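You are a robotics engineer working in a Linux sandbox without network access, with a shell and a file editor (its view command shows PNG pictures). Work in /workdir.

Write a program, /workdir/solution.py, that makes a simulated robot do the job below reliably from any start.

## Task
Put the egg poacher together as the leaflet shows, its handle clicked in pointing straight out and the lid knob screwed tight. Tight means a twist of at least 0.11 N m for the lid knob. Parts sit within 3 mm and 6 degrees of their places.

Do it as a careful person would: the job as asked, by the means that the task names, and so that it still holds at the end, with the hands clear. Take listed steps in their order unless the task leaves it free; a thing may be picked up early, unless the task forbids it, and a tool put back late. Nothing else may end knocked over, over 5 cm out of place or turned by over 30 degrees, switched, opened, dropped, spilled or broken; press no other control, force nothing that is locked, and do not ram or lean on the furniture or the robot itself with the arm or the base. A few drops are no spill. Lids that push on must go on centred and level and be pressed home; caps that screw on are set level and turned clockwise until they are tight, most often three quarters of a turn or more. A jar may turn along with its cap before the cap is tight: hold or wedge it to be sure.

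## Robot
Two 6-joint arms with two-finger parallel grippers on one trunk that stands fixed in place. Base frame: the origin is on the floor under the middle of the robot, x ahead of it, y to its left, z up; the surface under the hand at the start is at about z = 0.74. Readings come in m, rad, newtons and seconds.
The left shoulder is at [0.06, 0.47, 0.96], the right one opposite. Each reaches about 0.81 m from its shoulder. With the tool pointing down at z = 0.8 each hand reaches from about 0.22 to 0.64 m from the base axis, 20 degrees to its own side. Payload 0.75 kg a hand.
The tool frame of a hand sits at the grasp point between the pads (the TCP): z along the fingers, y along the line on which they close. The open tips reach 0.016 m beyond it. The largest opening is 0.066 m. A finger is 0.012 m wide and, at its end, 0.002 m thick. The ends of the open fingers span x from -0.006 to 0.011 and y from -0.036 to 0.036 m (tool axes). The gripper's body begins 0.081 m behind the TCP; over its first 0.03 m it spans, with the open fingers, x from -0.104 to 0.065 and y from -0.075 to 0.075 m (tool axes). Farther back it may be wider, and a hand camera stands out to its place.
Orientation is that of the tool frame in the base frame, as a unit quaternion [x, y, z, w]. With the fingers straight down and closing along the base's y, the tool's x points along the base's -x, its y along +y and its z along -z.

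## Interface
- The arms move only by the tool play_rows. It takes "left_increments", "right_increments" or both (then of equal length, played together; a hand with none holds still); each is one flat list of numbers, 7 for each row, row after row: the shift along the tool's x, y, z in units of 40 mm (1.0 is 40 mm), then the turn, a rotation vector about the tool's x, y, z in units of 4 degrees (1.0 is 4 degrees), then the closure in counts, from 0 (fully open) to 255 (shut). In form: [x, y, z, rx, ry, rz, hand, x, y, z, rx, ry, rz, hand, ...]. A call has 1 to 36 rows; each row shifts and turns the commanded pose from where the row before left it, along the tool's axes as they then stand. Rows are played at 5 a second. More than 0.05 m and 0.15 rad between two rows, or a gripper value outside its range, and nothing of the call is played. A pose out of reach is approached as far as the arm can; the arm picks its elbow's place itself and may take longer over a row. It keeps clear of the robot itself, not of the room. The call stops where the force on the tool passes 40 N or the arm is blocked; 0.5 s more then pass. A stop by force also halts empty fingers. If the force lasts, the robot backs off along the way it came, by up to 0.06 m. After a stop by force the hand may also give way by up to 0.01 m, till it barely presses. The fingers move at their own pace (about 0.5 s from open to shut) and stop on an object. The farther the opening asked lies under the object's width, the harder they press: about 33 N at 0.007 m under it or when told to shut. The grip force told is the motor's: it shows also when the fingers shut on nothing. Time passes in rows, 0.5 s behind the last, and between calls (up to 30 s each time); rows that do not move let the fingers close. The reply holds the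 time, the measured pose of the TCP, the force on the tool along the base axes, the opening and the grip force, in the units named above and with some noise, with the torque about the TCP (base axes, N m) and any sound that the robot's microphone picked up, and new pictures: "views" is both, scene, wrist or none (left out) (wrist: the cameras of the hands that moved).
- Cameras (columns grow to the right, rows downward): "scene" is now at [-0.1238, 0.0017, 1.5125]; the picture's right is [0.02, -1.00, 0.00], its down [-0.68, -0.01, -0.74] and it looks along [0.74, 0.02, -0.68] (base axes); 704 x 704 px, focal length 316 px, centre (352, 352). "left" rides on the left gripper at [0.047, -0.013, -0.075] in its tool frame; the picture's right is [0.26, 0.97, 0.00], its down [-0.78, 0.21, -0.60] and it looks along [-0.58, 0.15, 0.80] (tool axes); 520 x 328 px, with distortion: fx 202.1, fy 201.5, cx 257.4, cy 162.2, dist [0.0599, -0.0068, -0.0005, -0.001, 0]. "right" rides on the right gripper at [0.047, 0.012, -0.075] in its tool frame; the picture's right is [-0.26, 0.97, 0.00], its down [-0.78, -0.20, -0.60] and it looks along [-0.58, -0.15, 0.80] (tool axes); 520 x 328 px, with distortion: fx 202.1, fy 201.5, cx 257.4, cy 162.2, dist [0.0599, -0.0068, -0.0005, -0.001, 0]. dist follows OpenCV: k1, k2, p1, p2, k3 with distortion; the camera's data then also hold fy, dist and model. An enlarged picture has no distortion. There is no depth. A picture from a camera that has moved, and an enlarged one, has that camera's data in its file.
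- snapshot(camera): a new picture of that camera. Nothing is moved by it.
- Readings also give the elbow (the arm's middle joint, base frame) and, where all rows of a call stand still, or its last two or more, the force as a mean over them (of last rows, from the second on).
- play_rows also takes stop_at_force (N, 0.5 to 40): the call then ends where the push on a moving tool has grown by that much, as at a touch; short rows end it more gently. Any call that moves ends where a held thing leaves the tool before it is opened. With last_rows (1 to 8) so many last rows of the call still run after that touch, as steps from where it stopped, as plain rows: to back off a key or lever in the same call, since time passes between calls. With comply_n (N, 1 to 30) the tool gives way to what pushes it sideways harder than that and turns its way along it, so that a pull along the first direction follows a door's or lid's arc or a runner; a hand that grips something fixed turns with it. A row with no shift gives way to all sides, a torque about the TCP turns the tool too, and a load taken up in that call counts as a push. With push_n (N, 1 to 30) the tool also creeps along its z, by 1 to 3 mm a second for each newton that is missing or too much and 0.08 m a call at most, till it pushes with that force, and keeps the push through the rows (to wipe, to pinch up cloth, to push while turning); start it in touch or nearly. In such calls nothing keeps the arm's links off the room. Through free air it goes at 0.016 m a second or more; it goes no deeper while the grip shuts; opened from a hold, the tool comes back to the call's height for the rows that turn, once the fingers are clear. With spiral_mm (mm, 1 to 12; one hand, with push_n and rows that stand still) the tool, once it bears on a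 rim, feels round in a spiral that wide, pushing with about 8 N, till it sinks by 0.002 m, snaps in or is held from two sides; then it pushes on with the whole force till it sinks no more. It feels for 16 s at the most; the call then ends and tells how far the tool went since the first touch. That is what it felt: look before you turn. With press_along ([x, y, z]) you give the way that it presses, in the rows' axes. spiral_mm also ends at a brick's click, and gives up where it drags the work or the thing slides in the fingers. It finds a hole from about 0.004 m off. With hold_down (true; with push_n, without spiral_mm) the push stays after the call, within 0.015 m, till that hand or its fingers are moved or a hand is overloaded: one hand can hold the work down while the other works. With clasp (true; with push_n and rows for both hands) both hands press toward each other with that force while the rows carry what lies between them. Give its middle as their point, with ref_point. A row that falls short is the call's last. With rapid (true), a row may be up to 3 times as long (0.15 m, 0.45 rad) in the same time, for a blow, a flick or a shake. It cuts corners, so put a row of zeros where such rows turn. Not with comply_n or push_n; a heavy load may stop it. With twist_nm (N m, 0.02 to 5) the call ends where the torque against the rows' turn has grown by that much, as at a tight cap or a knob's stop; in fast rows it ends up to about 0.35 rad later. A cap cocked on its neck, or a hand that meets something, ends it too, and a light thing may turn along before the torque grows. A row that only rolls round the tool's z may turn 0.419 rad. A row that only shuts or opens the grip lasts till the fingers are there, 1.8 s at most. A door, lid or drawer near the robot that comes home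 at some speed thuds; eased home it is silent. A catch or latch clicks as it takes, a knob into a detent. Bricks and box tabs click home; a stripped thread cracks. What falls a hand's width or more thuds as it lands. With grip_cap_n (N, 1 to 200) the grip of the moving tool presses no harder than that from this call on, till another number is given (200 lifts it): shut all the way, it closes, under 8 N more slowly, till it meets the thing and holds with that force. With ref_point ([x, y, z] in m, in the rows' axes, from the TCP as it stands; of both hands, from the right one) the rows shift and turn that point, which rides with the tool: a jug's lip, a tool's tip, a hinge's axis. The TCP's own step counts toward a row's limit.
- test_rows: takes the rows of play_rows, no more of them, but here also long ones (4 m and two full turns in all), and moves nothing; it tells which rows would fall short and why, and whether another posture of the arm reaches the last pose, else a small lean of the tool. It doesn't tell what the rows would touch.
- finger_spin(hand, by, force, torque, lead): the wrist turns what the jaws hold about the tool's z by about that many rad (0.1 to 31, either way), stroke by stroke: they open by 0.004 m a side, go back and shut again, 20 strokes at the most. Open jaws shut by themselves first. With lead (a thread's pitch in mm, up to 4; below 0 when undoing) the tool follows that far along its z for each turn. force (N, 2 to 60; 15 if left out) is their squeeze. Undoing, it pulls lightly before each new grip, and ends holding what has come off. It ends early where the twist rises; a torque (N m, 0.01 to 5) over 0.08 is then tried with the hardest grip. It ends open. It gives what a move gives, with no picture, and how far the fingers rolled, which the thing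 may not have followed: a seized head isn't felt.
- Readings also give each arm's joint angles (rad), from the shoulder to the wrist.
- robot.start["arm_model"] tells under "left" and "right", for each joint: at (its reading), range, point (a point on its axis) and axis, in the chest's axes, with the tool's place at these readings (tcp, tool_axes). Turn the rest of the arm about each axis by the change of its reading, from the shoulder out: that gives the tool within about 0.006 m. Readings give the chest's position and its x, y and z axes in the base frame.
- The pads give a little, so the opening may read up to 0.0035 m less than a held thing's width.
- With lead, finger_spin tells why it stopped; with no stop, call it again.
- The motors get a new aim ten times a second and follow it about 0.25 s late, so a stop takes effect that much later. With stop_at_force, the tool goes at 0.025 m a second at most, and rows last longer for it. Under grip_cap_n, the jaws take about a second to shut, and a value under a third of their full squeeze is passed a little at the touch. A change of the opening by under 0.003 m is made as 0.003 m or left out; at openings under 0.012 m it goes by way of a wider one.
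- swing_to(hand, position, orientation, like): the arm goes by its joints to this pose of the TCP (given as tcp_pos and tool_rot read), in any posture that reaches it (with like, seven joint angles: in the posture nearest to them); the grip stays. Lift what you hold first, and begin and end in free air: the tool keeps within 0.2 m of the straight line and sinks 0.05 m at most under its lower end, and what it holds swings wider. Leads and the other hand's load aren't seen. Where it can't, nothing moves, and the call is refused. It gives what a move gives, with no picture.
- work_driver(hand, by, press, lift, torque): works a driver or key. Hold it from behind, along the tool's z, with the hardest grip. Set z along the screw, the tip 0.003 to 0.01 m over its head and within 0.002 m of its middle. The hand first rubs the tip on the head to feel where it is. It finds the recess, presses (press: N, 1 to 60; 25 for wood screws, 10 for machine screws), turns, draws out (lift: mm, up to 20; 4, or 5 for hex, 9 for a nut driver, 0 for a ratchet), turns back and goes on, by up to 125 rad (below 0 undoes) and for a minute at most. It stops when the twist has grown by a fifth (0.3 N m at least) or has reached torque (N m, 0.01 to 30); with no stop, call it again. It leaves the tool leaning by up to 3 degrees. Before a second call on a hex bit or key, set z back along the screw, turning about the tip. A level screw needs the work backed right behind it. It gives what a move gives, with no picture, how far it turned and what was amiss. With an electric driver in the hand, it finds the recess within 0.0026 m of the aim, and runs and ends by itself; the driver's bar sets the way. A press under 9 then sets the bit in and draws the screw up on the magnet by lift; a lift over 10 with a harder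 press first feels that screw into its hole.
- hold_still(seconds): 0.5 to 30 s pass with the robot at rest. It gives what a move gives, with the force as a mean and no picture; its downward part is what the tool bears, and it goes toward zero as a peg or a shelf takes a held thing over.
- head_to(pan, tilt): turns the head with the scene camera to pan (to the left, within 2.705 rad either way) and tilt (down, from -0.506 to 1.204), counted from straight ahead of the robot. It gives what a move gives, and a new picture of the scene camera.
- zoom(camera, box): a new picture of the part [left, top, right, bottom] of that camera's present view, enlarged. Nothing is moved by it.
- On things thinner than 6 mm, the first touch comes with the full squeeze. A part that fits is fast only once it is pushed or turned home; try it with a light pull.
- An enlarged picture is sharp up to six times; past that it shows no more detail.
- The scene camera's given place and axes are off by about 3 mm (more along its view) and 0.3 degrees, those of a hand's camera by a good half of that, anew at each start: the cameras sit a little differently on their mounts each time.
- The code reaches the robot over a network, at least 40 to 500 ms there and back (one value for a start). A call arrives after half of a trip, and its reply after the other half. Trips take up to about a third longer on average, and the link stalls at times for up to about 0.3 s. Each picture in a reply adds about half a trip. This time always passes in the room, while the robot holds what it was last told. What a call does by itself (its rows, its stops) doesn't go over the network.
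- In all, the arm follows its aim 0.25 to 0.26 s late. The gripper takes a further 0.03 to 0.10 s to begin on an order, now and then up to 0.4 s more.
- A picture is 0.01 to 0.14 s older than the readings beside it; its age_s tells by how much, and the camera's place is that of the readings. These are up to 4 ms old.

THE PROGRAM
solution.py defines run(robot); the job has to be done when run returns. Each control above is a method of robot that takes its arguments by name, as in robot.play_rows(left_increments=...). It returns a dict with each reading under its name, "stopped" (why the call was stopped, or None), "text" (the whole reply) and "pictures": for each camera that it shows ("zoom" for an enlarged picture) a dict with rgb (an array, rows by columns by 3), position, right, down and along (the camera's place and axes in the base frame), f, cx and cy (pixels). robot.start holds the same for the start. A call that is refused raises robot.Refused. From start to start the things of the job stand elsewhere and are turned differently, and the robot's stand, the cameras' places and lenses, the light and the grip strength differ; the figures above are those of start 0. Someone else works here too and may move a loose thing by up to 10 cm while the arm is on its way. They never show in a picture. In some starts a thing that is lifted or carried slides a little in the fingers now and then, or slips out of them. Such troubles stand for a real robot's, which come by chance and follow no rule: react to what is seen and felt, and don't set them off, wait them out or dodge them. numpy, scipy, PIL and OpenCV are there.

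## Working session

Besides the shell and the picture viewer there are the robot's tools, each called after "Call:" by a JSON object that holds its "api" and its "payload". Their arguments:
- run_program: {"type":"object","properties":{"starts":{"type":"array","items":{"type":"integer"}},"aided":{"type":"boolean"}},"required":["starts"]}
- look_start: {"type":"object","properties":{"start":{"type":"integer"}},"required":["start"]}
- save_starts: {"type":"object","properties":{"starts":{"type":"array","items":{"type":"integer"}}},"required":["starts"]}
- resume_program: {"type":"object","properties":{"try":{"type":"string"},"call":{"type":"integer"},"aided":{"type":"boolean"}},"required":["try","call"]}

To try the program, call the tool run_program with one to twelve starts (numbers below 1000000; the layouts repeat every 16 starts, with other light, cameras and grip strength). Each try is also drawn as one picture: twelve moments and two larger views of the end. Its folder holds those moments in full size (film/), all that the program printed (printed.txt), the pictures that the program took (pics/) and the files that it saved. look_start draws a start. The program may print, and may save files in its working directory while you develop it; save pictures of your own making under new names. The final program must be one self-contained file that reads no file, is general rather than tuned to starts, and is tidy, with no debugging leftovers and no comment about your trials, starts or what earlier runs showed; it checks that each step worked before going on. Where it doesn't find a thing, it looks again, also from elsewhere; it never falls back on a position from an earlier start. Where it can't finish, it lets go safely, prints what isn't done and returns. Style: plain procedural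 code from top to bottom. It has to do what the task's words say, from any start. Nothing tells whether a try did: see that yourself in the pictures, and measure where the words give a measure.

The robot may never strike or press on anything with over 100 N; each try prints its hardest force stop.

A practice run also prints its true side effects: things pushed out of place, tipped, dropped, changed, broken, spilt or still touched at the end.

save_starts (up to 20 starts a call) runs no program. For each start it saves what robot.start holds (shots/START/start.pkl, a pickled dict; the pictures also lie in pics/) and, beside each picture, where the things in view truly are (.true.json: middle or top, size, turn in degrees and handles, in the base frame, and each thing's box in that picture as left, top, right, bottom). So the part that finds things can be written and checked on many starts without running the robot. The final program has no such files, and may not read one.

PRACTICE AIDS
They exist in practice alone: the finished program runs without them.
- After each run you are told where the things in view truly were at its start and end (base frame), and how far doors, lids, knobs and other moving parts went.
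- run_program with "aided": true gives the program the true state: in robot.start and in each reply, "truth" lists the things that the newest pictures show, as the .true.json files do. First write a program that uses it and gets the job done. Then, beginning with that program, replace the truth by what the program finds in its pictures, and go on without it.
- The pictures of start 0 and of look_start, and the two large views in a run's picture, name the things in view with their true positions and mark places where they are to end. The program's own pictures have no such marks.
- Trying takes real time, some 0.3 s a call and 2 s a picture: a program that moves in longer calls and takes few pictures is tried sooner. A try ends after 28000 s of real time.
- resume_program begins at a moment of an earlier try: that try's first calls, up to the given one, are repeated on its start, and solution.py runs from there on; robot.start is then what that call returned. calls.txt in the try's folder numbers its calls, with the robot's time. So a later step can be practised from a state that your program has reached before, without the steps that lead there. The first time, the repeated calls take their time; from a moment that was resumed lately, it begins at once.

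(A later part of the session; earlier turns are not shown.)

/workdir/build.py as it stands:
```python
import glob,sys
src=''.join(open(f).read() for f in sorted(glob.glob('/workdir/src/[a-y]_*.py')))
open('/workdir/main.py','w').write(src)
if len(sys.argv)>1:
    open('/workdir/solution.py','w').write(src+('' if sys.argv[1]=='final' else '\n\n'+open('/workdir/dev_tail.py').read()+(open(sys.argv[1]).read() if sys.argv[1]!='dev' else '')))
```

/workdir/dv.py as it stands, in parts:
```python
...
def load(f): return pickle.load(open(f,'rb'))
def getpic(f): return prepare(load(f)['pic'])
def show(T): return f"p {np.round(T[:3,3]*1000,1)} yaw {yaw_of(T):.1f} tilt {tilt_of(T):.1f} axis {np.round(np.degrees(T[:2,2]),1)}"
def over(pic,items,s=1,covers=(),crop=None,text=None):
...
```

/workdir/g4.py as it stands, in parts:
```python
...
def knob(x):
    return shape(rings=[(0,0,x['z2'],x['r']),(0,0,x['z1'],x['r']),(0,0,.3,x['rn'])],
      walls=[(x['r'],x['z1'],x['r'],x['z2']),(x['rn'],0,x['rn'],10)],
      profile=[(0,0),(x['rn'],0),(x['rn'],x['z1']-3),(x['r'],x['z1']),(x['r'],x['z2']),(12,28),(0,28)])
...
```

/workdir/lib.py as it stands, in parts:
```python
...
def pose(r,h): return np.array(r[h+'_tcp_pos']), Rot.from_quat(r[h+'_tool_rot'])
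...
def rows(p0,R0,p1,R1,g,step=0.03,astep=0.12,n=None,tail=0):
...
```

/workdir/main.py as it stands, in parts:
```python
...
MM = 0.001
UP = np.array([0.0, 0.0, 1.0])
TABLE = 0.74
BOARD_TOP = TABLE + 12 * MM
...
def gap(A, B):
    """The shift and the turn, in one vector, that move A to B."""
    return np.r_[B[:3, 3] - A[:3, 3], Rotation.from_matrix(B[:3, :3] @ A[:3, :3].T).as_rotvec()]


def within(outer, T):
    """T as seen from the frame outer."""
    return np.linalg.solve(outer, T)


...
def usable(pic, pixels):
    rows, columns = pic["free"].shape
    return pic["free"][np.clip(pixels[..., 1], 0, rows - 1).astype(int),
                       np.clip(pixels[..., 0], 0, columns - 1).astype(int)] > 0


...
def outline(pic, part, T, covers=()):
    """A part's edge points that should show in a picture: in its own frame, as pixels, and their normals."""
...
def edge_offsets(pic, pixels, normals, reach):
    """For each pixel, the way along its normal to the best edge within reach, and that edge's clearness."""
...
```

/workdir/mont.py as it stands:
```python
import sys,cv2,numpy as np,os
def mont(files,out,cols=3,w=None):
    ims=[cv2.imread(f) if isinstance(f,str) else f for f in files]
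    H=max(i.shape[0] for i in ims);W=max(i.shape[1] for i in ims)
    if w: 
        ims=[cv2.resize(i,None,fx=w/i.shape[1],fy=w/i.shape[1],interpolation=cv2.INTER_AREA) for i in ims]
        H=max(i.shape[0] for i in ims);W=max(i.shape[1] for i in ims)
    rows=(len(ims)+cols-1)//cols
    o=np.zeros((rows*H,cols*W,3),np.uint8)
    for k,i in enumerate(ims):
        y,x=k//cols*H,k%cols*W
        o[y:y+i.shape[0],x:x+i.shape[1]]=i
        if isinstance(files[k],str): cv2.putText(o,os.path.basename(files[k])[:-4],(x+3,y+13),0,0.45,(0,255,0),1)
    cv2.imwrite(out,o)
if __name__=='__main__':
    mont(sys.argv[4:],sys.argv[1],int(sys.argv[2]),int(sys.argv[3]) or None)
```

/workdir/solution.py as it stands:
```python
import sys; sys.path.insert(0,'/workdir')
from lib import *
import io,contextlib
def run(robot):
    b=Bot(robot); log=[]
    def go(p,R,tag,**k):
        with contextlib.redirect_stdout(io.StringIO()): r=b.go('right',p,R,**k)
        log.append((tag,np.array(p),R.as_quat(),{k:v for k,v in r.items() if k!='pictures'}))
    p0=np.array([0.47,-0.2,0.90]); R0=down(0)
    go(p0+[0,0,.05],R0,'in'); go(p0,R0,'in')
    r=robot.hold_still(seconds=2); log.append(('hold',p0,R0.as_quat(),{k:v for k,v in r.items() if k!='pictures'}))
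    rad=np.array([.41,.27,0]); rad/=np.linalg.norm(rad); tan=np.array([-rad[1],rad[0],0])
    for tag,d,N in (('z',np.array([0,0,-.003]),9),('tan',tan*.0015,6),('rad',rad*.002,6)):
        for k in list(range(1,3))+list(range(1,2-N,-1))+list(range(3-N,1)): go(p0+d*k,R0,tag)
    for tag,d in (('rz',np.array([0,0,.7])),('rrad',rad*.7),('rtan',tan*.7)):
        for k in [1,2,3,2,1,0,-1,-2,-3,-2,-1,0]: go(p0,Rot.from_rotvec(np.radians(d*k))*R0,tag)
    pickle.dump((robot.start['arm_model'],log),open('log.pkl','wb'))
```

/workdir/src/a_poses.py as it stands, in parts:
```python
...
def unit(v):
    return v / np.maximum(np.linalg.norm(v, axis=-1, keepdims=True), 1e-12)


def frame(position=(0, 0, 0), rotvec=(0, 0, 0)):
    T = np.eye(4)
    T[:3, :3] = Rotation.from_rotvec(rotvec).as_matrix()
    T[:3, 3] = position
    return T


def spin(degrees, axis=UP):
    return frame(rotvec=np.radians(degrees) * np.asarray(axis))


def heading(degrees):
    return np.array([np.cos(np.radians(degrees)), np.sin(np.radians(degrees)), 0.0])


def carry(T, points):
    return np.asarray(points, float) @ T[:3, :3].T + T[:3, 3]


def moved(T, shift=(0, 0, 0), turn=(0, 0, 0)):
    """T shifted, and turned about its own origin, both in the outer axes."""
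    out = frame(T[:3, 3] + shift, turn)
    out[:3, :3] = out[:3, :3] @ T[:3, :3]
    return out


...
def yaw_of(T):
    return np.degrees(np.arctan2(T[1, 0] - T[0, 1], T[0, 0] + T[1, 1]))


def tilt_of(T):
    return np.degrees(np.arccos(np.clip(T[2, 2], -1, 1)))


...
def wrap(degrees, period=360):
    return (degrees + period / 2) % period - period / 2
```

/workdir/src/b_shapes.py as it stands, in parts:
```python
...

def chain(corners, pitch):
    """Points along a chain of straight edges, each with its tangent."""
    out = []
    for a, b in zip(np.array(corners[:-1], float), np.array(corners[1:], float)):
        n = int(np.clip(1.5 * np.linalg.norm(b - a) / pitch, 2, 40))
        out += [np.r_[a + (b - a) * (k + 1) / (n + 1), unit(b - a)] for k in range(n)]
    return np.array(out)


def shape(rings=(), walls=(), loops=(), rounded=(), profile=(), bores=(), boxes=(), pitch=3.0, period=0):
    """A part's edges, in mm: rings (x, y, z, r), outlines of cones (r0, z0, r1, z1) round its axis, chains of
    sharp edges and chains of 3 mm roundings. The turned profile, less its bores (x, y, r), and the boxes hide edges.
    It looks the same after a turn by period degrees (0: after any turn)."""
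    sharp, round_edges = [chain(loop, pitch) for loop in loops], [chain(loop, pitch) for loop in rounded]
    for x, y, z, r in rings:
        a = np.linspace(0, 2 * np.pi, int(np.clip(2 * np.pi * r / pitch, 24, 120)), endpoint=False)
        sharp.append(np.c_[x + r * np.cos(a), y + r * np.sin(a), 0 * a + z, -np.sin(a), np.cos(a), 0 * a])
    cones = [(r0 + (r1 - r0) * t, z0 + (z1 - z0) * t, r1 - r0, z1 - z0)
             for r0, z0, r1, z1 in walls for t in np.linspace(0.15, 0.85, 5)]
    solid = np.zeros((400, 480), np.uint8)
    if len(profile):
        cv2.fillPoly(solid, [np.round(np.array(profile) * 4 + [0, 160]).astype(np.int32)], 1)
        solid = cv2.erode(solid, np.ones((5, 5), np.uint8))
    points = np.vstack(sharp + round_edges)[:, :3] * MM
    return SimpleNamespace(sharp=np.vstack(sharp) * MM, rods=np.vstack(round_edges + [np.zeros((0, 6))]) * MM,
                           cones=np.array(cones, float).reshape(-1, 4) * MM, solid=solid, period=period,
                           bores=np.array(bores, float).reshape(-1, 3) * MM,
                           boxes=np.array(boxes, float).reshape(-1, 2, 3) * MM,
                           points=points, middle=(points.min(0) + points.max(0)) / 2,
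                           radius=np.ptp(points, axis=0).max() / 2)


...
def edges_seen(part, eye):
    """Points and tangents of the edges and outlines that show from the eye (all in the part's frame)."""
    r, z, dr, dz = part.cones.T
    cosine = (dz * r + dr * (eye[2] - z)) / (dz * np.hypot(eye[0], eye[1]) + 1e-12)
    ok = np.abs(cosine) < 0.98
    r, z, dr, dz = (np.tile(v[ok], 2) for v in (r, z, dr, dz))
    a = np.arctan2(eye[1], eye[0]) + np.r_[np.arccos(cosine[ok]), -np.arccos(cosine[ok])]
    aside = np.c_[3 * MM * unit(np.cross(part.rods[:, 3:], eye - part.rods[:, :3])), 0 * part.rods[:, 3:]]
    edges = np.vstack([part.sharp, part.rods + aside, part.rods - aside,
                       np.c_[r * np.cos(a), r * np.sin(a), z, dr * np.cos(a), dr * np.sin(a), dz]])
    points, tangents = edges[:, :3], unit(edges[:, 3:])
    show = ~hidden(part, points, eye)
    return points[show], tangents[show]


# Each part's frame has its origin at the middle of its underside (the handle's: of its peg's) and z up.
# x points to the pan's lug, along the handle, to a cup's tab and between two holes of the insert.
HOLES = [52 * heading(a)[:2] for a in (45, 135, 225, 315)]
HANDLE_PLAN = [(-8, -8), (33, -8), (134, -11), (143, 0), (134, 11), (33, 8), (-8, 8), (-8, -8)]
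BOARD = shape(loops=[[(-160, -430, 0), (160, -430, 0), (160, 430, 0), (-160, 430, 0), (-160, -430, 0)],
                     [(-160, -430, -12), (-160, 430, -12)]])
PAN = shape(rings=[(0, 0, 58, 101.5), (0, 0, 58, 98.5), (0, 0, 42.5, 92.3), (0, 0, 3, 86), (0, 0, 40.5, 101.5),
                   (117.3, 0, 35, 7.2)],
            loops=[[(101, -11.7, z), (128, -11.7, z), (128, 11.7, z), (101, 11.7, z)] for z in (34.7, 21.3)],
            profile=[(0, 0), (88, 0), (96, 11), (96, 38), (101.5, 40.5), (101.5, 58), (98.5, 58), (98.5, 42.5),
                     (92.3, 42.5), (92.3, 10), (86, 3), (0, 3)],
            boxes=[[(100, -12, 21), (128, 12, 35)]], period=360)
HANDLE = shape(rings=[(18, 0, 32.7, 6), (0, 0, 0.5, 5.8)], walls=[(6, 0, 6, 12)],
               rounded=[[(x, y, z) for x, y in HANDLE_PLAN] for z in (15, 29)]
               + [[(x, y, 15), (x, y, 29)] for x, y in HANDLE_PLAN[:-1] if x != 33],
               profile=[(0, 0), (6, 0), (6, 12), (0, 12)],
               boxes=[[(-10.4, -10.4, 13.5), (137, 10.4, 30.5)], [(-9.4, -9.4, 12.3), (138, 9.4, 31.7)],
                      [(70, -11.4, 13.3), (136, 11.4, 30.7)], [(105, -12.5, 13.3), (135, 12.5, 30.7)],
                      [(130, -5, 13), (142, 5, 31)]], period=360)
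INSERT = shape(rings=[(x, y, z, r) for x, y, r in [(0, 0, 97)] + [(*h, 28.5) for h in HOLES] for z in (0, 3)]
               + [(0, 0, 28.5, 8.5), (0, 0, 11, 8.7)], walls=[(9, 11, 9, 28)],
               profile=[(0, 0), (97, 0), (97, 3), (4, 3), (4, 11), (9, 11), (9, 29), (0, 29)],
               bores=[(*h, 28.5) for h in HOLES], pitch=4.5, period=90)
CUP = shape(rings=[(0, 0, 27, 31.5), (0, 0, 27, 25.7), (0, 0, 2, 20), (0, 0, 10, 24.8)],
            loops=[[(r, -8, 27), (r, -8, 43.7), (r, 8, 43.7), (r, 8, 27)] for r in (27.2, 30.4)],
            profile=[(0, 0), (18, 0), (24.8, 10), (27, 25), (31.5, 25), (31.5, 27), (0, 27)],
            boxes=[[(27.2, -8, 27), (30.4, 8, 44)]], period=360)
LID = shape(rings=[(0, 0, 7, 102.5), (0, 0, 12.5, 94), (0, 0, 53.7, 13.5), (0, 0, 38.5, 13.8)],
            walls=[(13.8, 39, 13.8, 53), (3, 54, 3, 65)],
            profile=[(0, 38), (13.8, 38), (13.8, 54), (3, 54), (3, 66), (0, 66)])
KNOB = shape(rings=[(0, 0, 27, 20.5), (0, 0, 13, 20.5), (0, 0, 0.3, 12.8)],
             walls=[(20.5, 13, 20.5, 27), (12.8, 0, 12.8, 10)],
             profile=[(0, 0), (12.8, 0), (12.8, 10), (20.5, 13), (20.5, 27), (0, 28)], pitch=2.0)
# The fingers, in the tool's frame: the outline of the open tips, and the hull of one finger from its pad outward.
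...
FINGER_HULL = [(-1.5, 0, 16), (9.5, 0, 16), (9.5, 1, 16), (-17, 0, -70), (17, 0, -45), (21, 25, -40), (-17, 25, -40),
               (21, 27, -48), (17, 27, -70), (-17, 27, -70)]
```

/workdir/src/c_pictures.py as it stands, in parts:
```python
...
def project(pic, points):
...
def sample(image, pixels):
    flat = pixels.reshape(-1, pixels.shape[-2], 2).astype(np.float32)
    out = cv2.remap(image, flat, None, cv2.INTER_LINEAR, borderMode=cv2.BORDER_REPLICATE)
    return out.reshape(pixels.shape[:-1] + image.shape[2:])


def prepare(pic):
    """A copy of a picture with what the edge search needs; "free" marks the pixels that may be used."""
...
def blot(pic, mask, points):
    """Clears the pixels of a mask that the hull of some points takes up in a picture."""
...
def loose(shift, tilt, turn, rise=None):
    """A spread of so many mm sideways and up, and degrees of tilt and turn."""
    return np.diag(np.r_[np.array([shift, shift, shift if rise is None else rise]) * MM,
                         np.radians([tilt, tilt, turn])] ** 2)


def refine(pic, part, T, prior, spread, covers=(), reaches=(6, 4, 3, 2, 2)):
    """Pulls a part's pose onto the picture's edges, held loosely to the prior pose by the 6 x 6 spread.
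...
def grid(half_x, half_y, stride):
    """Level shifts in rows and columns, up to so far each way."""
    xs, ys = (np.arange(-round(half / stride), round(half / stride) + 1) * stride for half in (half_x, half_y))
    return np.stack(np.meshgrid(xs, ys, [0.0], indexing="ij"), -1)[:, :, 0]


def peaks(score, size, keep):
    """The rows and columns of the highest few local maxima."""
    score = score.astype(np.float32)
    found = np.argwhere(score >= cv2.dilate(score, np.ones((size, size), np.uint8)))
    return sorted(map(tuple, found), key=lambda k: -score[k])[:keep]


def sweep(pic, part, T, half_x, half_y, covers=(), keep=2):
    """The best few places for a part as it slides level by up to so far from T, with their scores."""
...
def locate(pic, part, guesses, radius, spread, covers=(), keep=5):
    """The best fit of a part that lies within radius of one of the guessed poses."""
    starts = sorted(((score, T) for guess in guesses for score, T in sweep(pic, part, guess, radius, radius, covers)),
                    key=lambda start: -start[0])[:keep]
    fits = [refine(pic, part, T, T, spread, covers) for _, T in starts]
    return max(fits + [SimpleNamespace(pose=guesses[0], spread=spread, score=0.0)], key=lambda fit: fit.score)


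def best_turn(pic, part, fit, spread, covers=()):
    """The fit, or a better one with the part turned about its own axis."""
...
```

```bash
cd /workdir; python3 - <<'E'
import re
s=open('src/b_shapes.py').read()
s=s.replace('''def shape(rings=(), walls=(), loops=(), rounded=(), profile=(), bores=(), boxes=(), pitch=3.0, period=0):
    """A part's edges, in mm: rings (x, y, z, r), outlines of cones (r0, z0, r1, z1) round its axis, chains of
    sharp edges and chains of 3 mm roundings. The turned profile, less its bores (x, y, r), and the boxes hide edges.
    It looks the same after a turn by period degrees (0: after any turn)."""''','''def shape(rings=(), walls=(), loops=(), rounded=(), profile=(), bores=(), boxes=(), posts=(), pitch=3.0, period=0):
    """A part's edges, in mm: rings (x, y, z, r), outlines of cones (r0, z0, r1, z1) round its axis, chains of
    sharp edges and chains of 3 mm roundings. The turned profile, less its bores (x, y, r), and the boxes hide edges.
    The posts (x, y, top, r) are the room it takes up. It looks the same after a turn by period degrees (0: any)."""''')
s=s.replace('''boxes=np.array(boxes, float).reshape(-1, 2, 3) * MM,
''','''boxes=np.array(boxes, float).reshape(-1, 2, 3) * MM, posts=np.array(posts, float) * MM,
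''')
s=s.replace('''                     [(-160, -430, -12), (-160, 430, -12)]])''','''                     [(-160, -430, -12), (-160, 430, -12)]],
              posts=[(x, y, 20, 12) for x in (-138, -125, -112) for y in (-233, -317)])''')
s=s.replace('''boxes=[[(100, -12, 21), (128, 12, 35)]], period=360)''','''boxes=[[(100, -12, 21), (128, 12, 35)]], posts=[(0, 0, 58, 102), (116, 0, 35, 16)], period=360)''')
s=s.replace('''                      [(130, -5, 13), (142, 5, 31)]], period=360)''','''                      [(130, -5, 13), (142, 5, 31)]], posts=[(x, 0, 33, 15) for x in range(0, 140, 19)], period=360)''')
s=s.replace('''bores=[(*h, 28.5) for h in HOLES], pitch=4.5, period=90)''','''bores=[(*h, 28.5) for h in HOLES], posts=[(0, 0, 3, 97), (0, 0, 29, 9)], pitch=4.5, period=90)''')
s=s.replace('''boxes=[[(27.2, -8, 27), (30.4, 8, 44)]], period=360)''','''boxes=[[(27.2, -8, 27), (30.4, 8, 44)]], posts=[(0, 0, 27, 32), (26, 0, 44, 8)], period=360)''')
s=s.replace('''(3, 54), (3, 66), (0, 66)])''','''(3, 54), (3, 66), (0, 66)],
            posts=[(0, 0, 16, 103), (0, 0, 30, 80), (0, 0, 38, 50), (0, 0, 66, 14)])''')
s=s.replace('''(20.5, 27), (0, 28)], pitch=2.0)''','''(20.5, 27), (0, 28)], posts=[(0, 0, 28, 22)], pitch=2.0)
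CUPS = ("cup 1", "cup 2", "cup 3", "cup 4")
PARTS = {"pan": PAN, "handle": HANDLE, "insert": INSERT, **dict.fromkeys(CUPS, CUP), "lid": LID, "knob": KNOB}
''')
s=s.replace('''# x points to the pan's lug, along the handle, to a cup's tab and between two holes of the insert.''','''# x points to the pan's lug, along the handle, to a cup's tab and between two holes of the insert.
# The board's origin is the middle of its top, and its posts are the handle's rests.''')
open('src/b_shapes.py','w').write(s)
E
cat > src/d_survey.py <<'E'


# ---------------------------------------------------------------- looking the table over

WORK_AREA = np.array([0.515, -0.10, BOARD_TOP])
WORK_HALF = (0.28, 0.62)
SURE = 0.42


def zoom_on(job, points, margin):
    """An enlarged picture from the scene camera round some points, with a margin in its pixels."""
    pixels = project(job.scene, points)
    middle, half = (pixels.min(0) + pixels.max(0)) / 2, np.ptp(pixels, axis=0).max() / 2 + margin
    box = [float(v) for v in np.r_[middle - half, middle + half]]
    return prepare(job.robot.zoom(camera="scene", box=box)["pictures"]["zoom"])


def close_up(job, name, T):
    """The scene camera's sharpest picture of a part at a pose."""
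    return zoom_on(job, carry(T, [PARTS[name].middle]), 58 * job.scene["f"] / 316)


def find_board(pic):
    """The board's pose, by the step in brightness round its edge."""
    light = np.log(pic["image"][..., 1])
    rim = BOARD.points[BOARD.points[:, 2] == 0]
    inward = -np.sign(rim) * (np.abs(rim) > np.array([159, 429, 1]) * MM) * 6 * MM
    shifts = grid(0.16, 0.25, 4 * MM)
    inner, outer = (sample(light, project(pic, WORK_AREA + shifts[:, :, None] + rim + s * inward)) for s in (1, -1))
    T = frame(WORK_AREA + shifts[peaks(np.clip(inner - outer, -0.05, 0.05).mean(2), 5, 1)[0]])
    return refine(pic, BOARD, T, T, loose(10, 0.05, 2, 0.2))


def inside_board(job, points):
    """How far points lie inside the board's edge (below zero: outside)."""
    return (np.array([160, 430]) * MM - np.abs(carry(np.linalg.inv(job.board), points)[..., :2])).min(-1)


def surface_under(job, points):
    return np.where(inside_board(job, points) > 0, BOARD_TOP, TABLE)


def resting(part, turned, spot, level):
    """The pose of a part, turned so, whose middle is over a spot and whose lowest point is at a level."""
    middle = carry(turned, part.middle)
    lowest = min(carry(turned, np.vstack([part.points, [0, 0, 0]]))[:, 2])
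    return moved(turned, [spot[0] - middle[0], spot[1] - middle[1], level - lowest])


def ways_to_lie(part, tumbled):
    """The ways in which a part may be turned when it stands or leans on the board's edge, or when it has tumbled."""
    if part is HANDLE:
        return [spin(a) @ spin(roll, [1, 0, 0]) for a in range(0, 360, 6)
                for roll in ((90, 180, 270) if tumbled else (0,))]
    if part is CUP:
        tilts = (65, 100, 170) if tumbled else (0, 25)
    elif part is KNOB:
        tilts = (25, 90, 180) if tumbled else (0, 59)
    else:
        tilts = (0,) if part is PAN else (15,) if tumbled else (0, 6.5)
    return [spin(tilt, heading(a)) for tilt in tilts for a in range(0, 360 if tilt % 180 else 1, 30 if tilt > 9 else 45)]


def colour_map(job, pic, part):
    """From 0 to 1: how much each pixel has a cup's yellow, or else the black of the handle and the knob."""
    rgb = cv2.GaussianBlur(pic["rgb"].astype(np.float32), (0, 0), 1) + 2
    wood = np.median(sample(rgb, project(pic, carry(job.board, grid(0.15, 0.42, 0.02)))), axis=(0, 1))
    red, green, blue = np.moveaxis(rgb / wood, -1, 0)
    if part is CUP:
        return np.clip((0.85 - blue / green) / 0.2, 0, 1)
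    return np.maximum(np.clip((0.36 - red) / 0.1, 0, 1),
                      np.clip((0.75 - red) / 0.15, 0, 1) * np.clip((blue / red - 1.1) / 0.15, 0, 1))


def likely_spots(job, pic, name):
    """Where the overview suggests a part's middle to be, the likeliest first and other parts' places last."""
    part, free = PARTS[name], pic["free"].copy()
    for other, T in job.places.items():
        if other != name and (part is not CUP or PARTS[other] is CUP):
            blot(pic, free, carry(T, PARTS[other].points))
    if part in (PAN, INSERT, LID):
        found = [start for y in (-2, 0, 2) for start in sweep({**pic, "free": free}, part, frame(
            WORK_AREA + [0, y * WORK_HALF[1] / 3, 0]), WORK_HALF[0], WORK_HALF[1] / 3)]
        return [T[:3, 3] for _, T in sorted(found, key=lambda start: -start[0])[:3]]
    spots = WORK_AREA + grid(*WORK_HALF, 4 * MM) + 15 * MM * UP
    colour = colour_map(job, pic, part) * (free if part is CUP else 0.25 + 0.75 * free)
    plan = sample(colour.astype(np.float32), project(pic, spots))
    score = cv2.GaussianBlur(plan, (0, 0), part.radius / (7 * MM), borderType=cv2.BORDER_CONSTANT)
    if part is KNOB:
        score -= cv2.GaussianBlur(plan, (0, 0), 9, borderType=cv2.BORDER_CONSTANT)
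    return [spots[k] for k in peaks(score, 11, 3) if score[k] > 0.05]


def covers_of(job, name):
    return [(PARTS[other], T) for other, T in job.places.items() if other != name
            and np.linalg.norm(T[:3, 3] - job.places.get(name, T)[:3, 3]) < 0.3]


def examine(job, overview, name, spot):
    """The best fit of a part whose middle is about over a spot, however it lies there."""
    part, covers = PARTS[name], covers_of(job, name)
    big = part.radius > 50 * MM
    pic, best = close_up(job, name, frame(spot - part.middle * [1, 1, 0])), None
    for tumbled in (False, True):
        level = float(surface_under(job, spot)) + (7 * MM if part is HANDLE and not tumbled else 0)
        guesses = [resting(part, turned, spot, level) for turned in ways_to_lie(part, tumbled)]
        spread = loose(10, 0.05 if part is PAN else 4 if big else 8, 10, 4)
        if big:
            rough = best_turn(overview, part, locate(overview, part, guesses, 25 * MM, spread), spread)
            guesses = [moved(rough.pose, rise * MM * unit(rough.pose[:3, 3] - pic["position"])) for rise in (-8, 0, 8)]
        fit = locate(pic, part, guesses, (5 if big else 15) * MM, spread, covers, 3 if big else 10)
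        fit = best_turn(pic, part, fit, spread, covers)
        best = fit if best is None or fit.score > best.score + 0.05 else best
        if best.score > SURE + 0.1:
            break
    return best


def find(job, overview, name):
    """Looks for a part on the table and notes its place. Tells whether it was found."""
    job.places.pop(name, None)
    for spot in likely_spots(job, overview, name):
        fit = examine(job, overview, name, spot)
        middle = carry(fit.pose, PARTS[name].middle)
        taken = any(np.linalg.norm(carry(T, PARTS[other].middle) - middle) < 20 * MM
                    for other, T in job.places.items() if PARTS[other].radius < 50 * MM)
        if fit.score > SURE and not taken:
            job.places[name] = fit.pose
            return True
    return False
E
python3 build.py
cat > t3.py <<'E'
from dv import *
import glob,sys
class Fake:
    def __init__(s,st):
        s.pics=[load(f)['pic'] for f in glob.glob(f'runs/007_start{st}/*.pkl') if 'scene' not in f]; s.scene=load(f'runs/007_start{st}/scene.pkl')['pic']; s.over=load(f'runs/007_start{st}/over.pkl')['pic']
    def zoom(s,camera,box):
        c=np.array([(box[0]+box[2])/2,(box[1]+box[3])/2]); sc=s.scene
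        ray=unit(sc['along']+(c[0]-sc['cx'])/sc['f']*np.array(sc['right'])+(c[1]-sc['cy'])/sc['f']*np.array(sc['down']))
        P=sc['position']+ray
        best=min([p for p in s.pics if p['f']>1000],key=lambda p:np.abs(project(p,P)-352).max())
        if np.abs(project(best,P)-352).max()>170: best=s.over
        return {'pictures':{'zoom':best}}
out=[]
for s in map(int,sys.argv[1:]):
    rb=Fake(s); job=SimpleNamespace(robot=rb,scene=rb.scene,places={}); tr=load(f'runs/007_start{s}/scene.pkl')['truth']
    ov=prepare(rb.over); b=find_board(ov); job.board=b.pose; print(s,'board',round(b.score,2),show(b.pose))
    import main
    ex=main.examine
    def ex2(*a):
        f=ex(*a); sc.append(round(float(f.score),2)); return f
    main.examine=ex2
    for name in ('pan','insert','lid','handle',*CUPS,'knob'):
        t0=time.time(); sc=[]; ok=find(job,ov,name)
        if not ok: print('  ',name,'NOT FOUND',sc); continue
        T=job.places[name]; part=PARTS[name]; m=carry(T,part.middle)
        c=[t for t in tr if t['name'].endswith(name.split()[0])]
        e=''
        if c:
            t=min(c,key=lambda t:np.linalg.norm(t['centre']-m)); e=f"err {((m-t['centre'])*1000).round()} yaw {wrap(yaw_of(T)-t['yaw'],part.period or 1e-9):.0f} tilt {tilt_of(T):.0f}/{t['tilt']}"
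        print('  ',name,sc,e,f'{time.time()-t0:.1f}s')
        if name in('knob','handle','lid'): out.append(cv2.resize(over(close_up(job,name,T),[(part,T)],2,crop=20),(260,200)))
    main.examine=ex
mont(out,'pics/m.png',6)
E
python3 t3.py 0 2 4 5 6 9 10 11
```

```text
0 board 0.82 p [ 545.1 -109.3  752. ] yaw -0.2 tilt 0.0 axis [ 0. -0.]
   pan [0.77]  0.7sTraceback (most recent call last):
  File "/workdir/t3.py", line 23, in <module>
    t0=time.time(); sc=[]; ok=find(job,ov,name)
                              ~~~~^^^^^^^^^^^^^
  File "/workdir/main.py", line 473, in find
    for spot in likely_spots(job, overview, name):
                ~~~~~~~~~~~~^^^^^^^^^^^^^^^^^^^^^
  File "/workdir/main.py", line 432, in likely_spots
    if part in (PAN, INSERT, LID):
       ^^^^^^^^^^^^^^^^^^^^^^^^^^
ValueError: operands could not be broadcast together with shapes (698,6) (600,6) 
```

```bash
cd /workdir; sed -i 's/if part in (PAN, INSERT, LID):/if name in ("pan", "insert", "lid"):/' src/d_survey.py; python3 build.py; python3 t3.py 0 2 4 5 6 9 10 11
```

```text
0 board 0.82 p [ 545.1 -109.3  752. ] yaw -0.2 tilt 0.0 axis [ 0. -0.]
   pan [0.77]  0.8s
   insert [0.46] err [  24. -383.   19.] yaw -11 tilt 6/7 2.4s
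   lid [0.58] err [-111.  428.   11.] yaw -0 tilt 3/6 0.4s
   handle [0.32, 0.36, 0.59] err [11. -1. -9.] yaw 19 tilt 164/0 4.0s
   cup 1 [0.89] err [-7.  9.  4.] yaw 1 tilt 0/0 0.7s
   cup 2 [0.85] err [-6.  9.  2.] yaw -1 tilt 0/0 0.7s
   cup 3 [0.86] err [-7.  9.  3.] yaw 2 tilt 0/0 0.8s
   cup 4 [0.87] err [-6.  9.  0.] yaw 1 tilt 0/0 0.8s
   knob [0.67] err [-6. 10.  1.] yaw 0 tilt 61/59 0.4s
2 board 0.86 p [ 549.4 -116.5  752. ] yaw 0.2 tilt 0.0 axis [-0. -0.]
   pan [0.77]  0.8s
   insert [0.47] err [ -66. -345.   19.] yaw -43 tilt 5/0 2.4s
   lid [0.8] err [-2.  3. -1.] yaw 0 tilt 1/0 0.4s
   handle [0.51] err [  7.  -6. -11.] yaw 2 tilt 16/0 1.4s
   cup 1 [0.85] err [-3.  2.  1.] yaw 1 tilt 0/0 0.7s
   cup 2 [0.88] err [-3.  2.  1.] yaw -2 tilt 0/0 0.7s
   cup 3 [0.82] err [-4.  2.  3.] yaw -0 tilt 22/22 0.8s
   cup 4 [0.9] err [-2.  2.  0.] yaw -1 tilt 0/0 0.8s
   knob [0.72] err [-1.  2. -2.] yaw 0 tilt 3/0 0.4s
4 board 0.71 p [ 555. -169.  752.] yaw 0.2 tilt 0.0 axis [-0.  0.]
   pan [0.75]  0.7s
   insert [0.47] err [  21. -313.   18.] yaw -42 tilt 3/0 2.3s
   lid [0.58] err [-84. 437.  11.] yaw -0 tilt 2/6 0.4s
   handle [0.35, 0.54] err [0. 2. 5.] yaw 0 tilt 7/0 1.7s
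   cup 1 [0.88] err [0. 2. 3.] yaw 1 tilt 0/0 0.7s
   cup 2 [0.89] err [1. 2. 3.] yaw 0 tilt 0/0 0.7s
   cup 3 [0.84] err [0. 2. 3.] yaw -1 tilt 32/30 0.7s
   cup 4 [0.88] err [2. 1. 3.] yaw 1 tilt 0/0 0.8s
   knob [0.66] err [ 4.  0. -1.] yaw -0 tilt 2/0 0.4s
5 board 0.64 p [ 610.5 -222.8  752. ] yaw 0.8 tilt 0.0 axis [-0.  0.]
   pan [0.76]  0.7s
   insert [0.91] err [ 3. -3.  1.] yaw 0 tilt 1/0 1.3s
   lid [0.59] err [-46. 428.   5.] yaw -0 tilt 1/7 0.4s
   handle [0.52] err [ 18. -12.  -5.] yaw -1 tilt 4/0 1.3s
   cup 1 [0.87] err [ 3. -5.  0.] yaw 0 tilt 1/0 0.6s
   cup 2 [0.9] err [ 5. -4.  2.] yaw 2 tilt 0/0 0.7s
   cup 3 [0.9] err [ 6. -5.  2.] yaw 0 tilt 1/0 0.7s
   cup 4 [0.88] err [ 7. -5.  3.] yaw 2 tilt 1/0 0.8s
   knob [0.7] err [11. -7. -1.] yaw -0 tilt 2/0 0.4s
6 board 0.64 p [555.3 -74.5 752. ] yaw 0.3 tilt 0.0 axis [-0.  0.]
   pan [0.78]  0.8s
   insert [0.91] err [-2.  0.  7.] yaw -0 tilt 0/0 1.3s
   lid [0.55] err [-56. 452.   5.] yaw -0 tilt 1/6 0.4s
   handle [0.54] err [ 9. -6. -3.] yaw -2 tilt 4/0 0.5s
   cup 1 [0.87] err [-0.  0.  5.] yaw -0 tilt 27/26 0.6s
   cup 2 [0.7] err [10.  8. -9.] yaw -2 tilt 2/0 0.7s
   cup 3 [0.86] err [-0. -0.  6.] yaw 2 tilt 0/0 0.7s
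   cup 4 [0.79] err [ 2. -1.  5.] yaw 1 tilt 1/0 0.8s
   knob [0.65] err [ 4. -3.  0.] yaw 0 tilt 2/0 0.4s
9 board 0.73 p [ 552.2 -169.   752. ] yaw 0.0 tilt 0.0 axis [-0. -0.]
   pan [0.8]  0.7s
   insert [0.89] err [-4.  3.  6.] yaw 0 tilt 0/0 1.3s
   lid [0.79] err [-0.  2. -1.] yaw 0 tilt 0/0 0.4s
   handle [0.53] err [ 2. -1.  1.] yaw -1 tilt 1/0 0.5s
   cup 1 [0.86] err [-2.  3.  5.] yaw -1 tilt 0/0 0.7s
   cup 2 [0.88] err [-2.  3.  5.] yaw 1 tilt 0/0 0.7s
   cup 3 [0.85] err [-2.  3.  5.] yaw -1 tilt 0/0 0.7s
   cup 4 [0.86] err [-2.  2.  3.] yaw -8 tilt 26/25 0.7s
   knob [0.63] err [ 0.  1. -0.] yaw -0 tilt 5/0 0.4s
10 board 0.84 p [ 546.3 -122.2  752. ] yaw 0.3 tilt 0.0 axis [ 0. -0.]
   pan [0.73]  0.7s
   insert [0.89] err [-6. -2. -1.] yaw -0 tilt 0/0 1.2s
   lid [0.62] err [-119.  392.    4.] yaw 0 tilt 2/6 0.4s
   handle [0.43] err [301. -76. -16.] yaw -26 tilt 178/0 1.2s
   cup 1 [0.82] err [-5. -2. -1.] yaw 2 tilt 0/0 0.6s
   cup 2 [0.92] err [-5. -2.  1.] yaw 0 tilt 0/0 0.7s
   cup 3 [0.9] err [-4. -2. -0.] yaw 0 tilt 0/0 0.7s
   cup 4 [0.84] err [-5. -2. -1.] yaw 3 tilt 0/0 0.8s
   knob [0.69] err [-4. -2. -2.] yaw -0 tilt 4/0 0.4s
11 board 0.8 p [551.6 -69.7 752. ] yaw -0.1 tilt 0.0 axis [-0. -0.]
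   pan [0.75]  0.7s
   insert [0.89] err [ 1. -1.  2.] yaw 0 tilt 0/0 1.2s
   lid [0.77] err [-1. -1. -3.] yaw -0 tilt 7/7 0.4s
   handle [0.57] err [ 5. -3. -7.] yaw -1 tilt 3/0 0.4s
   cup 1 [0.87] err [ 1. -0.  0.] yaw -1 tilt 0/0 0.6s
   cup 2 [0.8] err [ 2.  0. -0.] yaw 7 tilt 28/28 0.6s
   cup 3 [0.83] err [ 1. -1. -1.] yaw -1 tilt 0/0 0.7s
   cup 4 [0.92] err [ 1. -0. -0.] yaw -0 tilt 0/0 0.7s
   knob [0.59] err [ 0.  0. -1.] yaw 0 tilt 2/0 0.4s
```

View /workdir/pics/m.png

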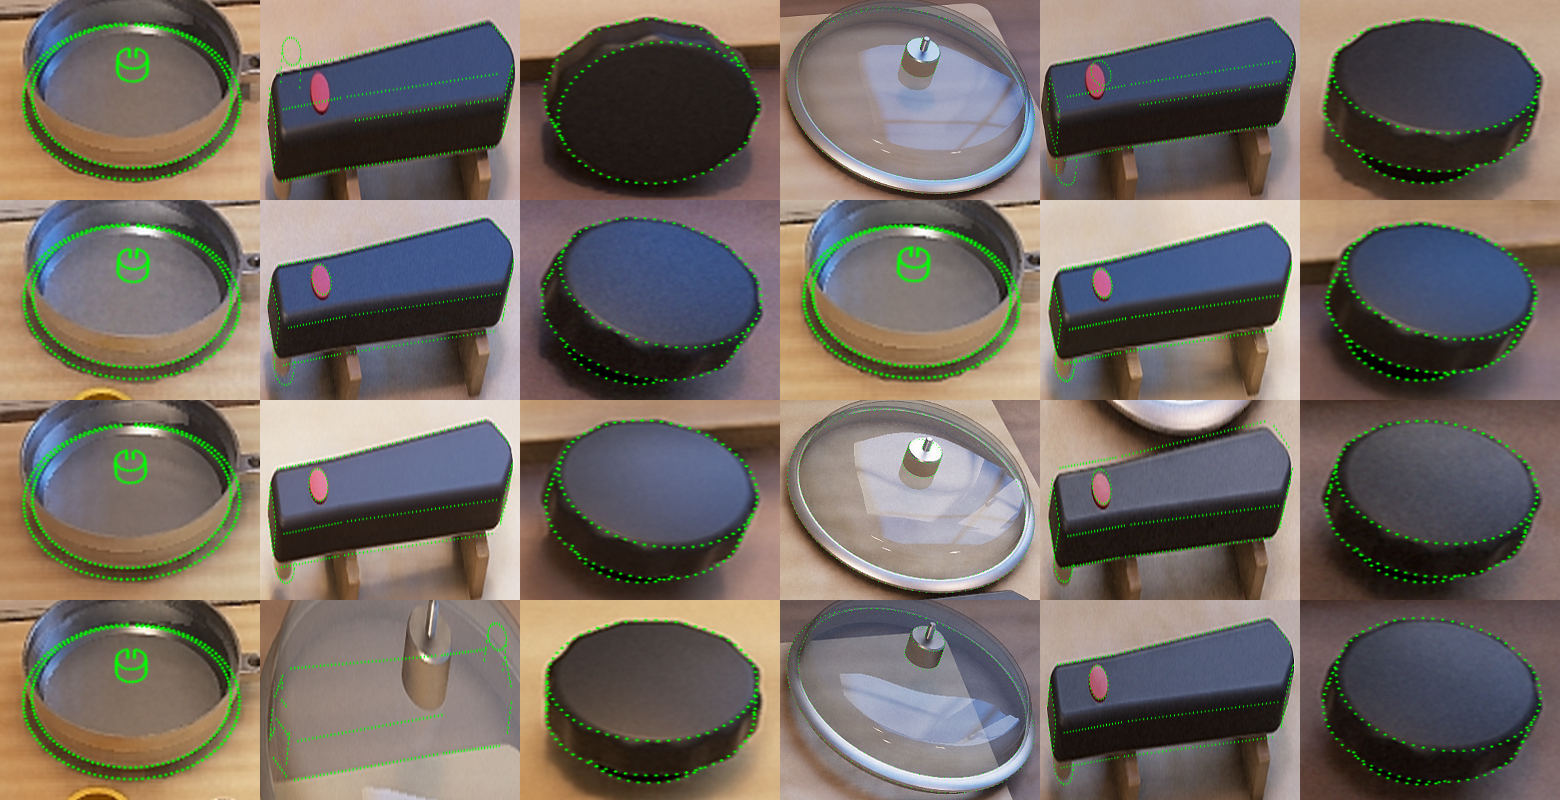

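```bash
cd /workdir; ls runs/006_start0/*.pkl | xargs -n1 basename | tr '\n' ' '; cat > t1.py <<'E'
from dv import *
import glob
fs=sorted(glob.glob('runs/006_start0/h*.pkl'))
ims=[np.ascontiguousarray(load(f)['pic']['rgb'][:,:,::-1]) for f in fs]
print(fs)
mont(ims,'pics/m.png',3,520)
E
python3 t1.py
```

```text
cup_a.pkl cup_a_w.pkl cup_b.pkl cup_b_w.pkl handle_a.pkl handle_a_w.pkl handle_b.pkl handle_b_w.pkl knob_a.pkl knob_a_w.pkl knob_b.pkl knob_b_w.pkl lid_a.pkl lid_a_w.pkl lid_b.pkl lid_b_w.pkl lid_c.pkl lid_c_w.pkl lug_a.pkl lug_a_w.pkl lug_b.pkl lug_b_w.pkl post_a.pkl post_a_w.pkl post_b.pkl post_b_w.pkl ['runs/006_start0/handle_a.pkl', 'runs/006_start0/handle_a_w.pkl', 'runs/006_start0/handle_b.pkl', 'runs/006_start0/handle_b_w.pkl']
```

View /workdir/pics/m.png

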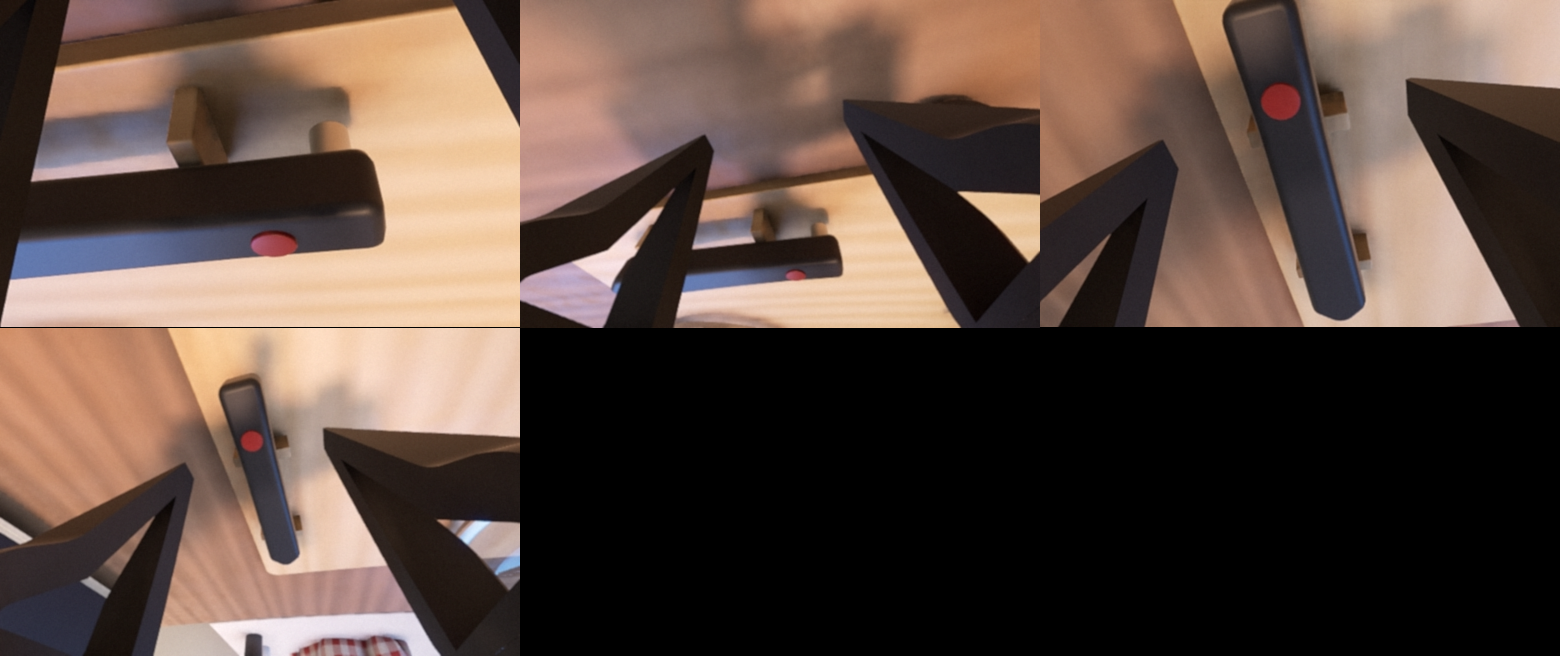

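```bash
cd /workdir; python3 - <<'E'
s=open('src/b_shapes.py').read()
s=s.replace('''    aside = np.c_[3 * MM * unit(np.cross(part.rods[:, 3:], eye - part.rods[:, :3])), 0 * part.rods[:, 3:]]
    edges = np.vstack([part.sharp, part.rods + aside, part.rods - aside,
                       np.c_[r * np.cos(a), r * np.sin(a), z, dr * np.cos(a), dr * np.sin(a), dz]])
''','''    rods = np.vstack([part.rods, part.rods * [1, 1, 1, -1, -1, -1]])
    aside = unit(np.cross(rods[:, 3:], eye - rods[:, :3]))
    outermost = (aside @ rods[::4, :3].T).max(1, initial=-1) < (aside * rods[:, :3]).sum(1) + 0.8 * MM
    edges = np.vstack([part.sharp, (rods + np.c_[ROUNDING * aside, 0 * aside])[outermost],
                       np.c_[r * np.cos(a), r * np.sin(a), z, dr * np.cos(a), dr * np.sin(a), dz]])
''')
s=s.replace('''def chain(corners''','''ROUNDING = 3 * MM


def chain(corners''',1).replace("shapes\n\nROUNDING","shapes\n\nROUNDING")
open('src/b_shapes.py','w').write(s)
E
python3 build.py
cat >> dv.py <<'E'
def shapefit(make,x0,free,pics,poses,iters=(6,4,3,2,2,1.5,1.5),sps=None,covers=None,sig=3):
    x=dict(x0); poses=list(poses); pri=list(poses); nf=len(free)
    for reach in iters:
        part=make(x); N=nf+6*len(pics); rows=[]
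        alts=[make({**x,k:x[k]+1e-3}) for k in free]
        for al in alts: al.solid=al.solid*0; al.boxes=al.boxes[:0]
        for i,(pic,T) in enumerate(zip(pics,poses)):
            P,u,n=outline(pic,part,T,covers[i] if covers else ()); ok=usable(pic,u); P,u,n=P[ok],u[ok],n[ok]
            off,cl=edge_offsets(pic,u,n,reach); J=np.zeros((len(P),N)); eye=carry(np.linalg.inv(T),pic['position'])
            for j,al in enumerate(alts):
                Q,_=edges_seen(al,eye); d,k=cKDTree(Q).query(P)
                J[:,j]=((project(pic,carry(T,Q[k]))-u)*n).sum(1)/1e-3*(d<2e-5)
            for j,d in enumerate(1e-5*np.eye(6)): J[:,nf+6*i+j]=((project(pic,carry(moved(T,d[:3],d[3:]),P))-u)*n).sum(1)/1e-5
            rows.append((J,off,cl))
        J,off,cl=(np.concatenate(v) for v in zip(*rows))
        H=np.diag(np.r_[np.ones(nf)/sig**2,np.tile(1/np.r_[[.01]*3,np.radians([3,3,10])]**2,len(pics))])
        for i,sp in enumerate(sps or []):
            if sp is not None: H[nf+6*i:nf+6*i+6,nf+6*i:nf+6*i+6]=np.linalg.inv(sp)
        g=np.r_[[x0[k]-x[k] for k in free],np.concatenate([gap(a,b) for a,b in zip(poses,pri)])]
        st=np.zeros(N)
        for _ in range(5):
            w=cl**2/(1+((off-J@st)/(.3*reach))**2)**2
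            A=J.T@(J*w[:,None])+H; st=np.linalg.solve(A,J.T@(w*off)+H@g)
        for j,k in enumerate(free): x[k]+=st[j]
        poses=[moved(T,st[nf+6*i:nf+6*i+3],st[nf+6*i+3:nf+6*i+6]) for i,T in enumerate(poses)]
    sd=np.sqrt(np.diag(np.linalg.inv(A)))
    print({k:f'{x[k]:.2f}±{sd[j]:.2f}' for j,k in enumerate(free)})
    return x,poses
def toolpose(r,h):
    return frame(r[h+'_tcp_pos'],Rotation.from_quat(r[h+'_tool_rot']).as_rotvec())
def mask_fingers(pic,tool,opening):
    for side in (1,-1):
        c=(np.array(FINGER_HULL)*MM+[0,opening/2,0])*[1,side,1]
        blot(pic,pic['free'],carry(tool,np.vstack([np.linspace(a,b,8) for a in c for b in c])))
E
cat > t4.py <<'E'
from dv import *
import main
def make(x):
    plan=[(x['x0'],-x['w0']),(x['xm'],-x['wm']),(x['x1'],-x['w1']),(x['x2'],-x['w2']),(x['x2'],x['w2']),(x['x1'],x['w1']),(x['xm'],x['wm']),(x['x0'],x['w0']),(x['x0'],-x['w0'])]
    return shape(rings=[(x['dx'],0,x['dz'],x['dr']),(0,0,x['pz'],x['pr'])],walls=[(x['pr'],1,x['pr'],12)],
      rounded=[[(a,b,z) for a,b in plan] for z in (x['z0'],x['z1'])]+[[(a,b,x['z0']),(a,b,x['z1'])] for a,b in plan[:-1] if a!=x['xm']],
      profile=[(0,0),(5.8,0),(5.8,12),(0,12)],boxes=[[(-9.4,-9.4,12.6),(138,9.4,31.4)]],pitch=2.5)
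x0=dict(x0=-8,w0=8,xm=33,wm=8.3,x1=134,w1=11,x2=143,w2=1.5,z0=15,z1=29,dx=18,dz=32.7,dr=6,pz=.5,pr=6)
pics=[];poses=[];sps=[];H=make(x0)
for s in (0,2,4,5,6,9,10,11):
    tr=load(f'runs/007_start{s}/scene.pkl')['truth']; i=[k for k,t in enumerate(tr) if t['name']=='pan handle'][0]
    p=getpic(f'runs/007_start{s}/handle{i}.pkl'); T=frame(np.array(tr[i]['centre'])+[0,.0675,-.016])@spin(-90)
    f=locate(p,H,[T],.02,loose(5,.3,.5,3)); pics.append(p); poses.append(f.pose); sps.append(loose(5,.3,.5,4)); print(s,round(f.score,2),show(f.pose))
T=frame([.425,-.3205,.759])@spin(-90)
for n in ('handle_a','handle_b','handle_b_w','handle_a_w'):
    d=load(f'runs/006_start0/{n}.pkl'); p=prepare(d['pic']); tl=toolpose(d['r'],'right'); mask_fingers(p,tl,.066)
    G=tl@within(moved(tl,[.003,-.004,0],np.radians([-2.5,1.3,.5])),T)
    f=locate(p,H,[moved(G,[0,0,z]) for z in (-.004,-.002,0,.002,.004)],.012,loose(5,1,2,3),keep=10); pics.append(p); poses.append(f.pose); sps.append(loose(5,1,2,3)); print(n,round(f.score,2),show(f.pose))
x,poses=shapefit(make,x0,['x0','w0','wm','x1','w1','x2','w2','z0','dx','dz','dr','pz','pr'],pics,poses,sps=sps,sig=1.5)
H=make(x)
print([round(refine(p,H,T,T,loose(1,1,1)).score,2) for p,T in zip(pics,poses)])
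mont([over(p,[(H,T)],2,crop=30) for p,T in list(zip(pics,poses))[5:11]],'pics/m.png',3,520)
E
python3 t4.py
```

```text
0 0.56 p [ 419.7 -313.   756.4] yaw -89.9 tilt 0.2 axis [ 0.  -0.2]
2 0.59 p [ 424.9 -319.5  756.6] yaw -89.7 tilt 0.1 axis [ 0.  -0.1]
4 0.61 p [ 430.1 -371.2  757.6] yaw -89.8 tilt 0.0 axis [-0. -0.]
5 0.7 p [ 487.6 -428.5  758.6] yaw -89.6 tilt 0.1 axis [-0.   0.1]
6 0.69 p [ 430.  -273.6  760. ] yaw -89.9 tilt 0.1 axis [-0.   0.1]
9 0.69 p [ 427.1 -371.2  757.7] yaw -90.0 tilt 0.1 axis [-0.  -0.1]
10 0.66 p [ 422.9 -324.4  756.6] yaw -89.7 tilt 0.1 axis [ 0.  -0.1]
11 0.63 p [ 426.2 -271.8  756.3] yaw -90.0 tilt 0.2 axis [ 0.  -0.2]
handle_a 0.63 p [ 435.7 -318.2  760.5] yaw -90.7 tilt 2.5 axis [-1.2 -2.1]
handle_b 0.69 p [ 424.7 -326.   755.2] yaw -91.1 tilt 2.3 axis [-1.  -2.1]
handle_b_w 0.71 p [ 424.4 -317.5  755. ] yaw -90.8 tilt 2.7 axis [-1.2 -2.4]
handle_a_w 0.75 p [ 434.3 -318.2  760.8] yaw -89.1 tilt 2.9 axis [-0.8 -2.7]
{'x0': '-7.76±0.11', 'w0': '6.67±0.20', 'wm': '7.85±0.09', 'x1': '134.99±0.30', 'w1': '10.64±0.08', 'x2': '143.59±0.31', 'w2': '2.23±0.20', 'z0': '16.94±0.18', 'dx': '18.00±0.12', 'dz': '33.54±0.15', 'dr': '5.71±0.05', 'pz': '1.52±0.23', 'pr': '5.91±0.08'}
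[np.float64(0.88), np.float64(0.88), np.float64(0.86), np.float64(0.9), np.float64(0.87), np.float64(0.84), np.float64(0.88), np.float64(0.87), np.float64(0.77), np.float64(0.68), np.float64(0.74), np.float64(0.89)]
```

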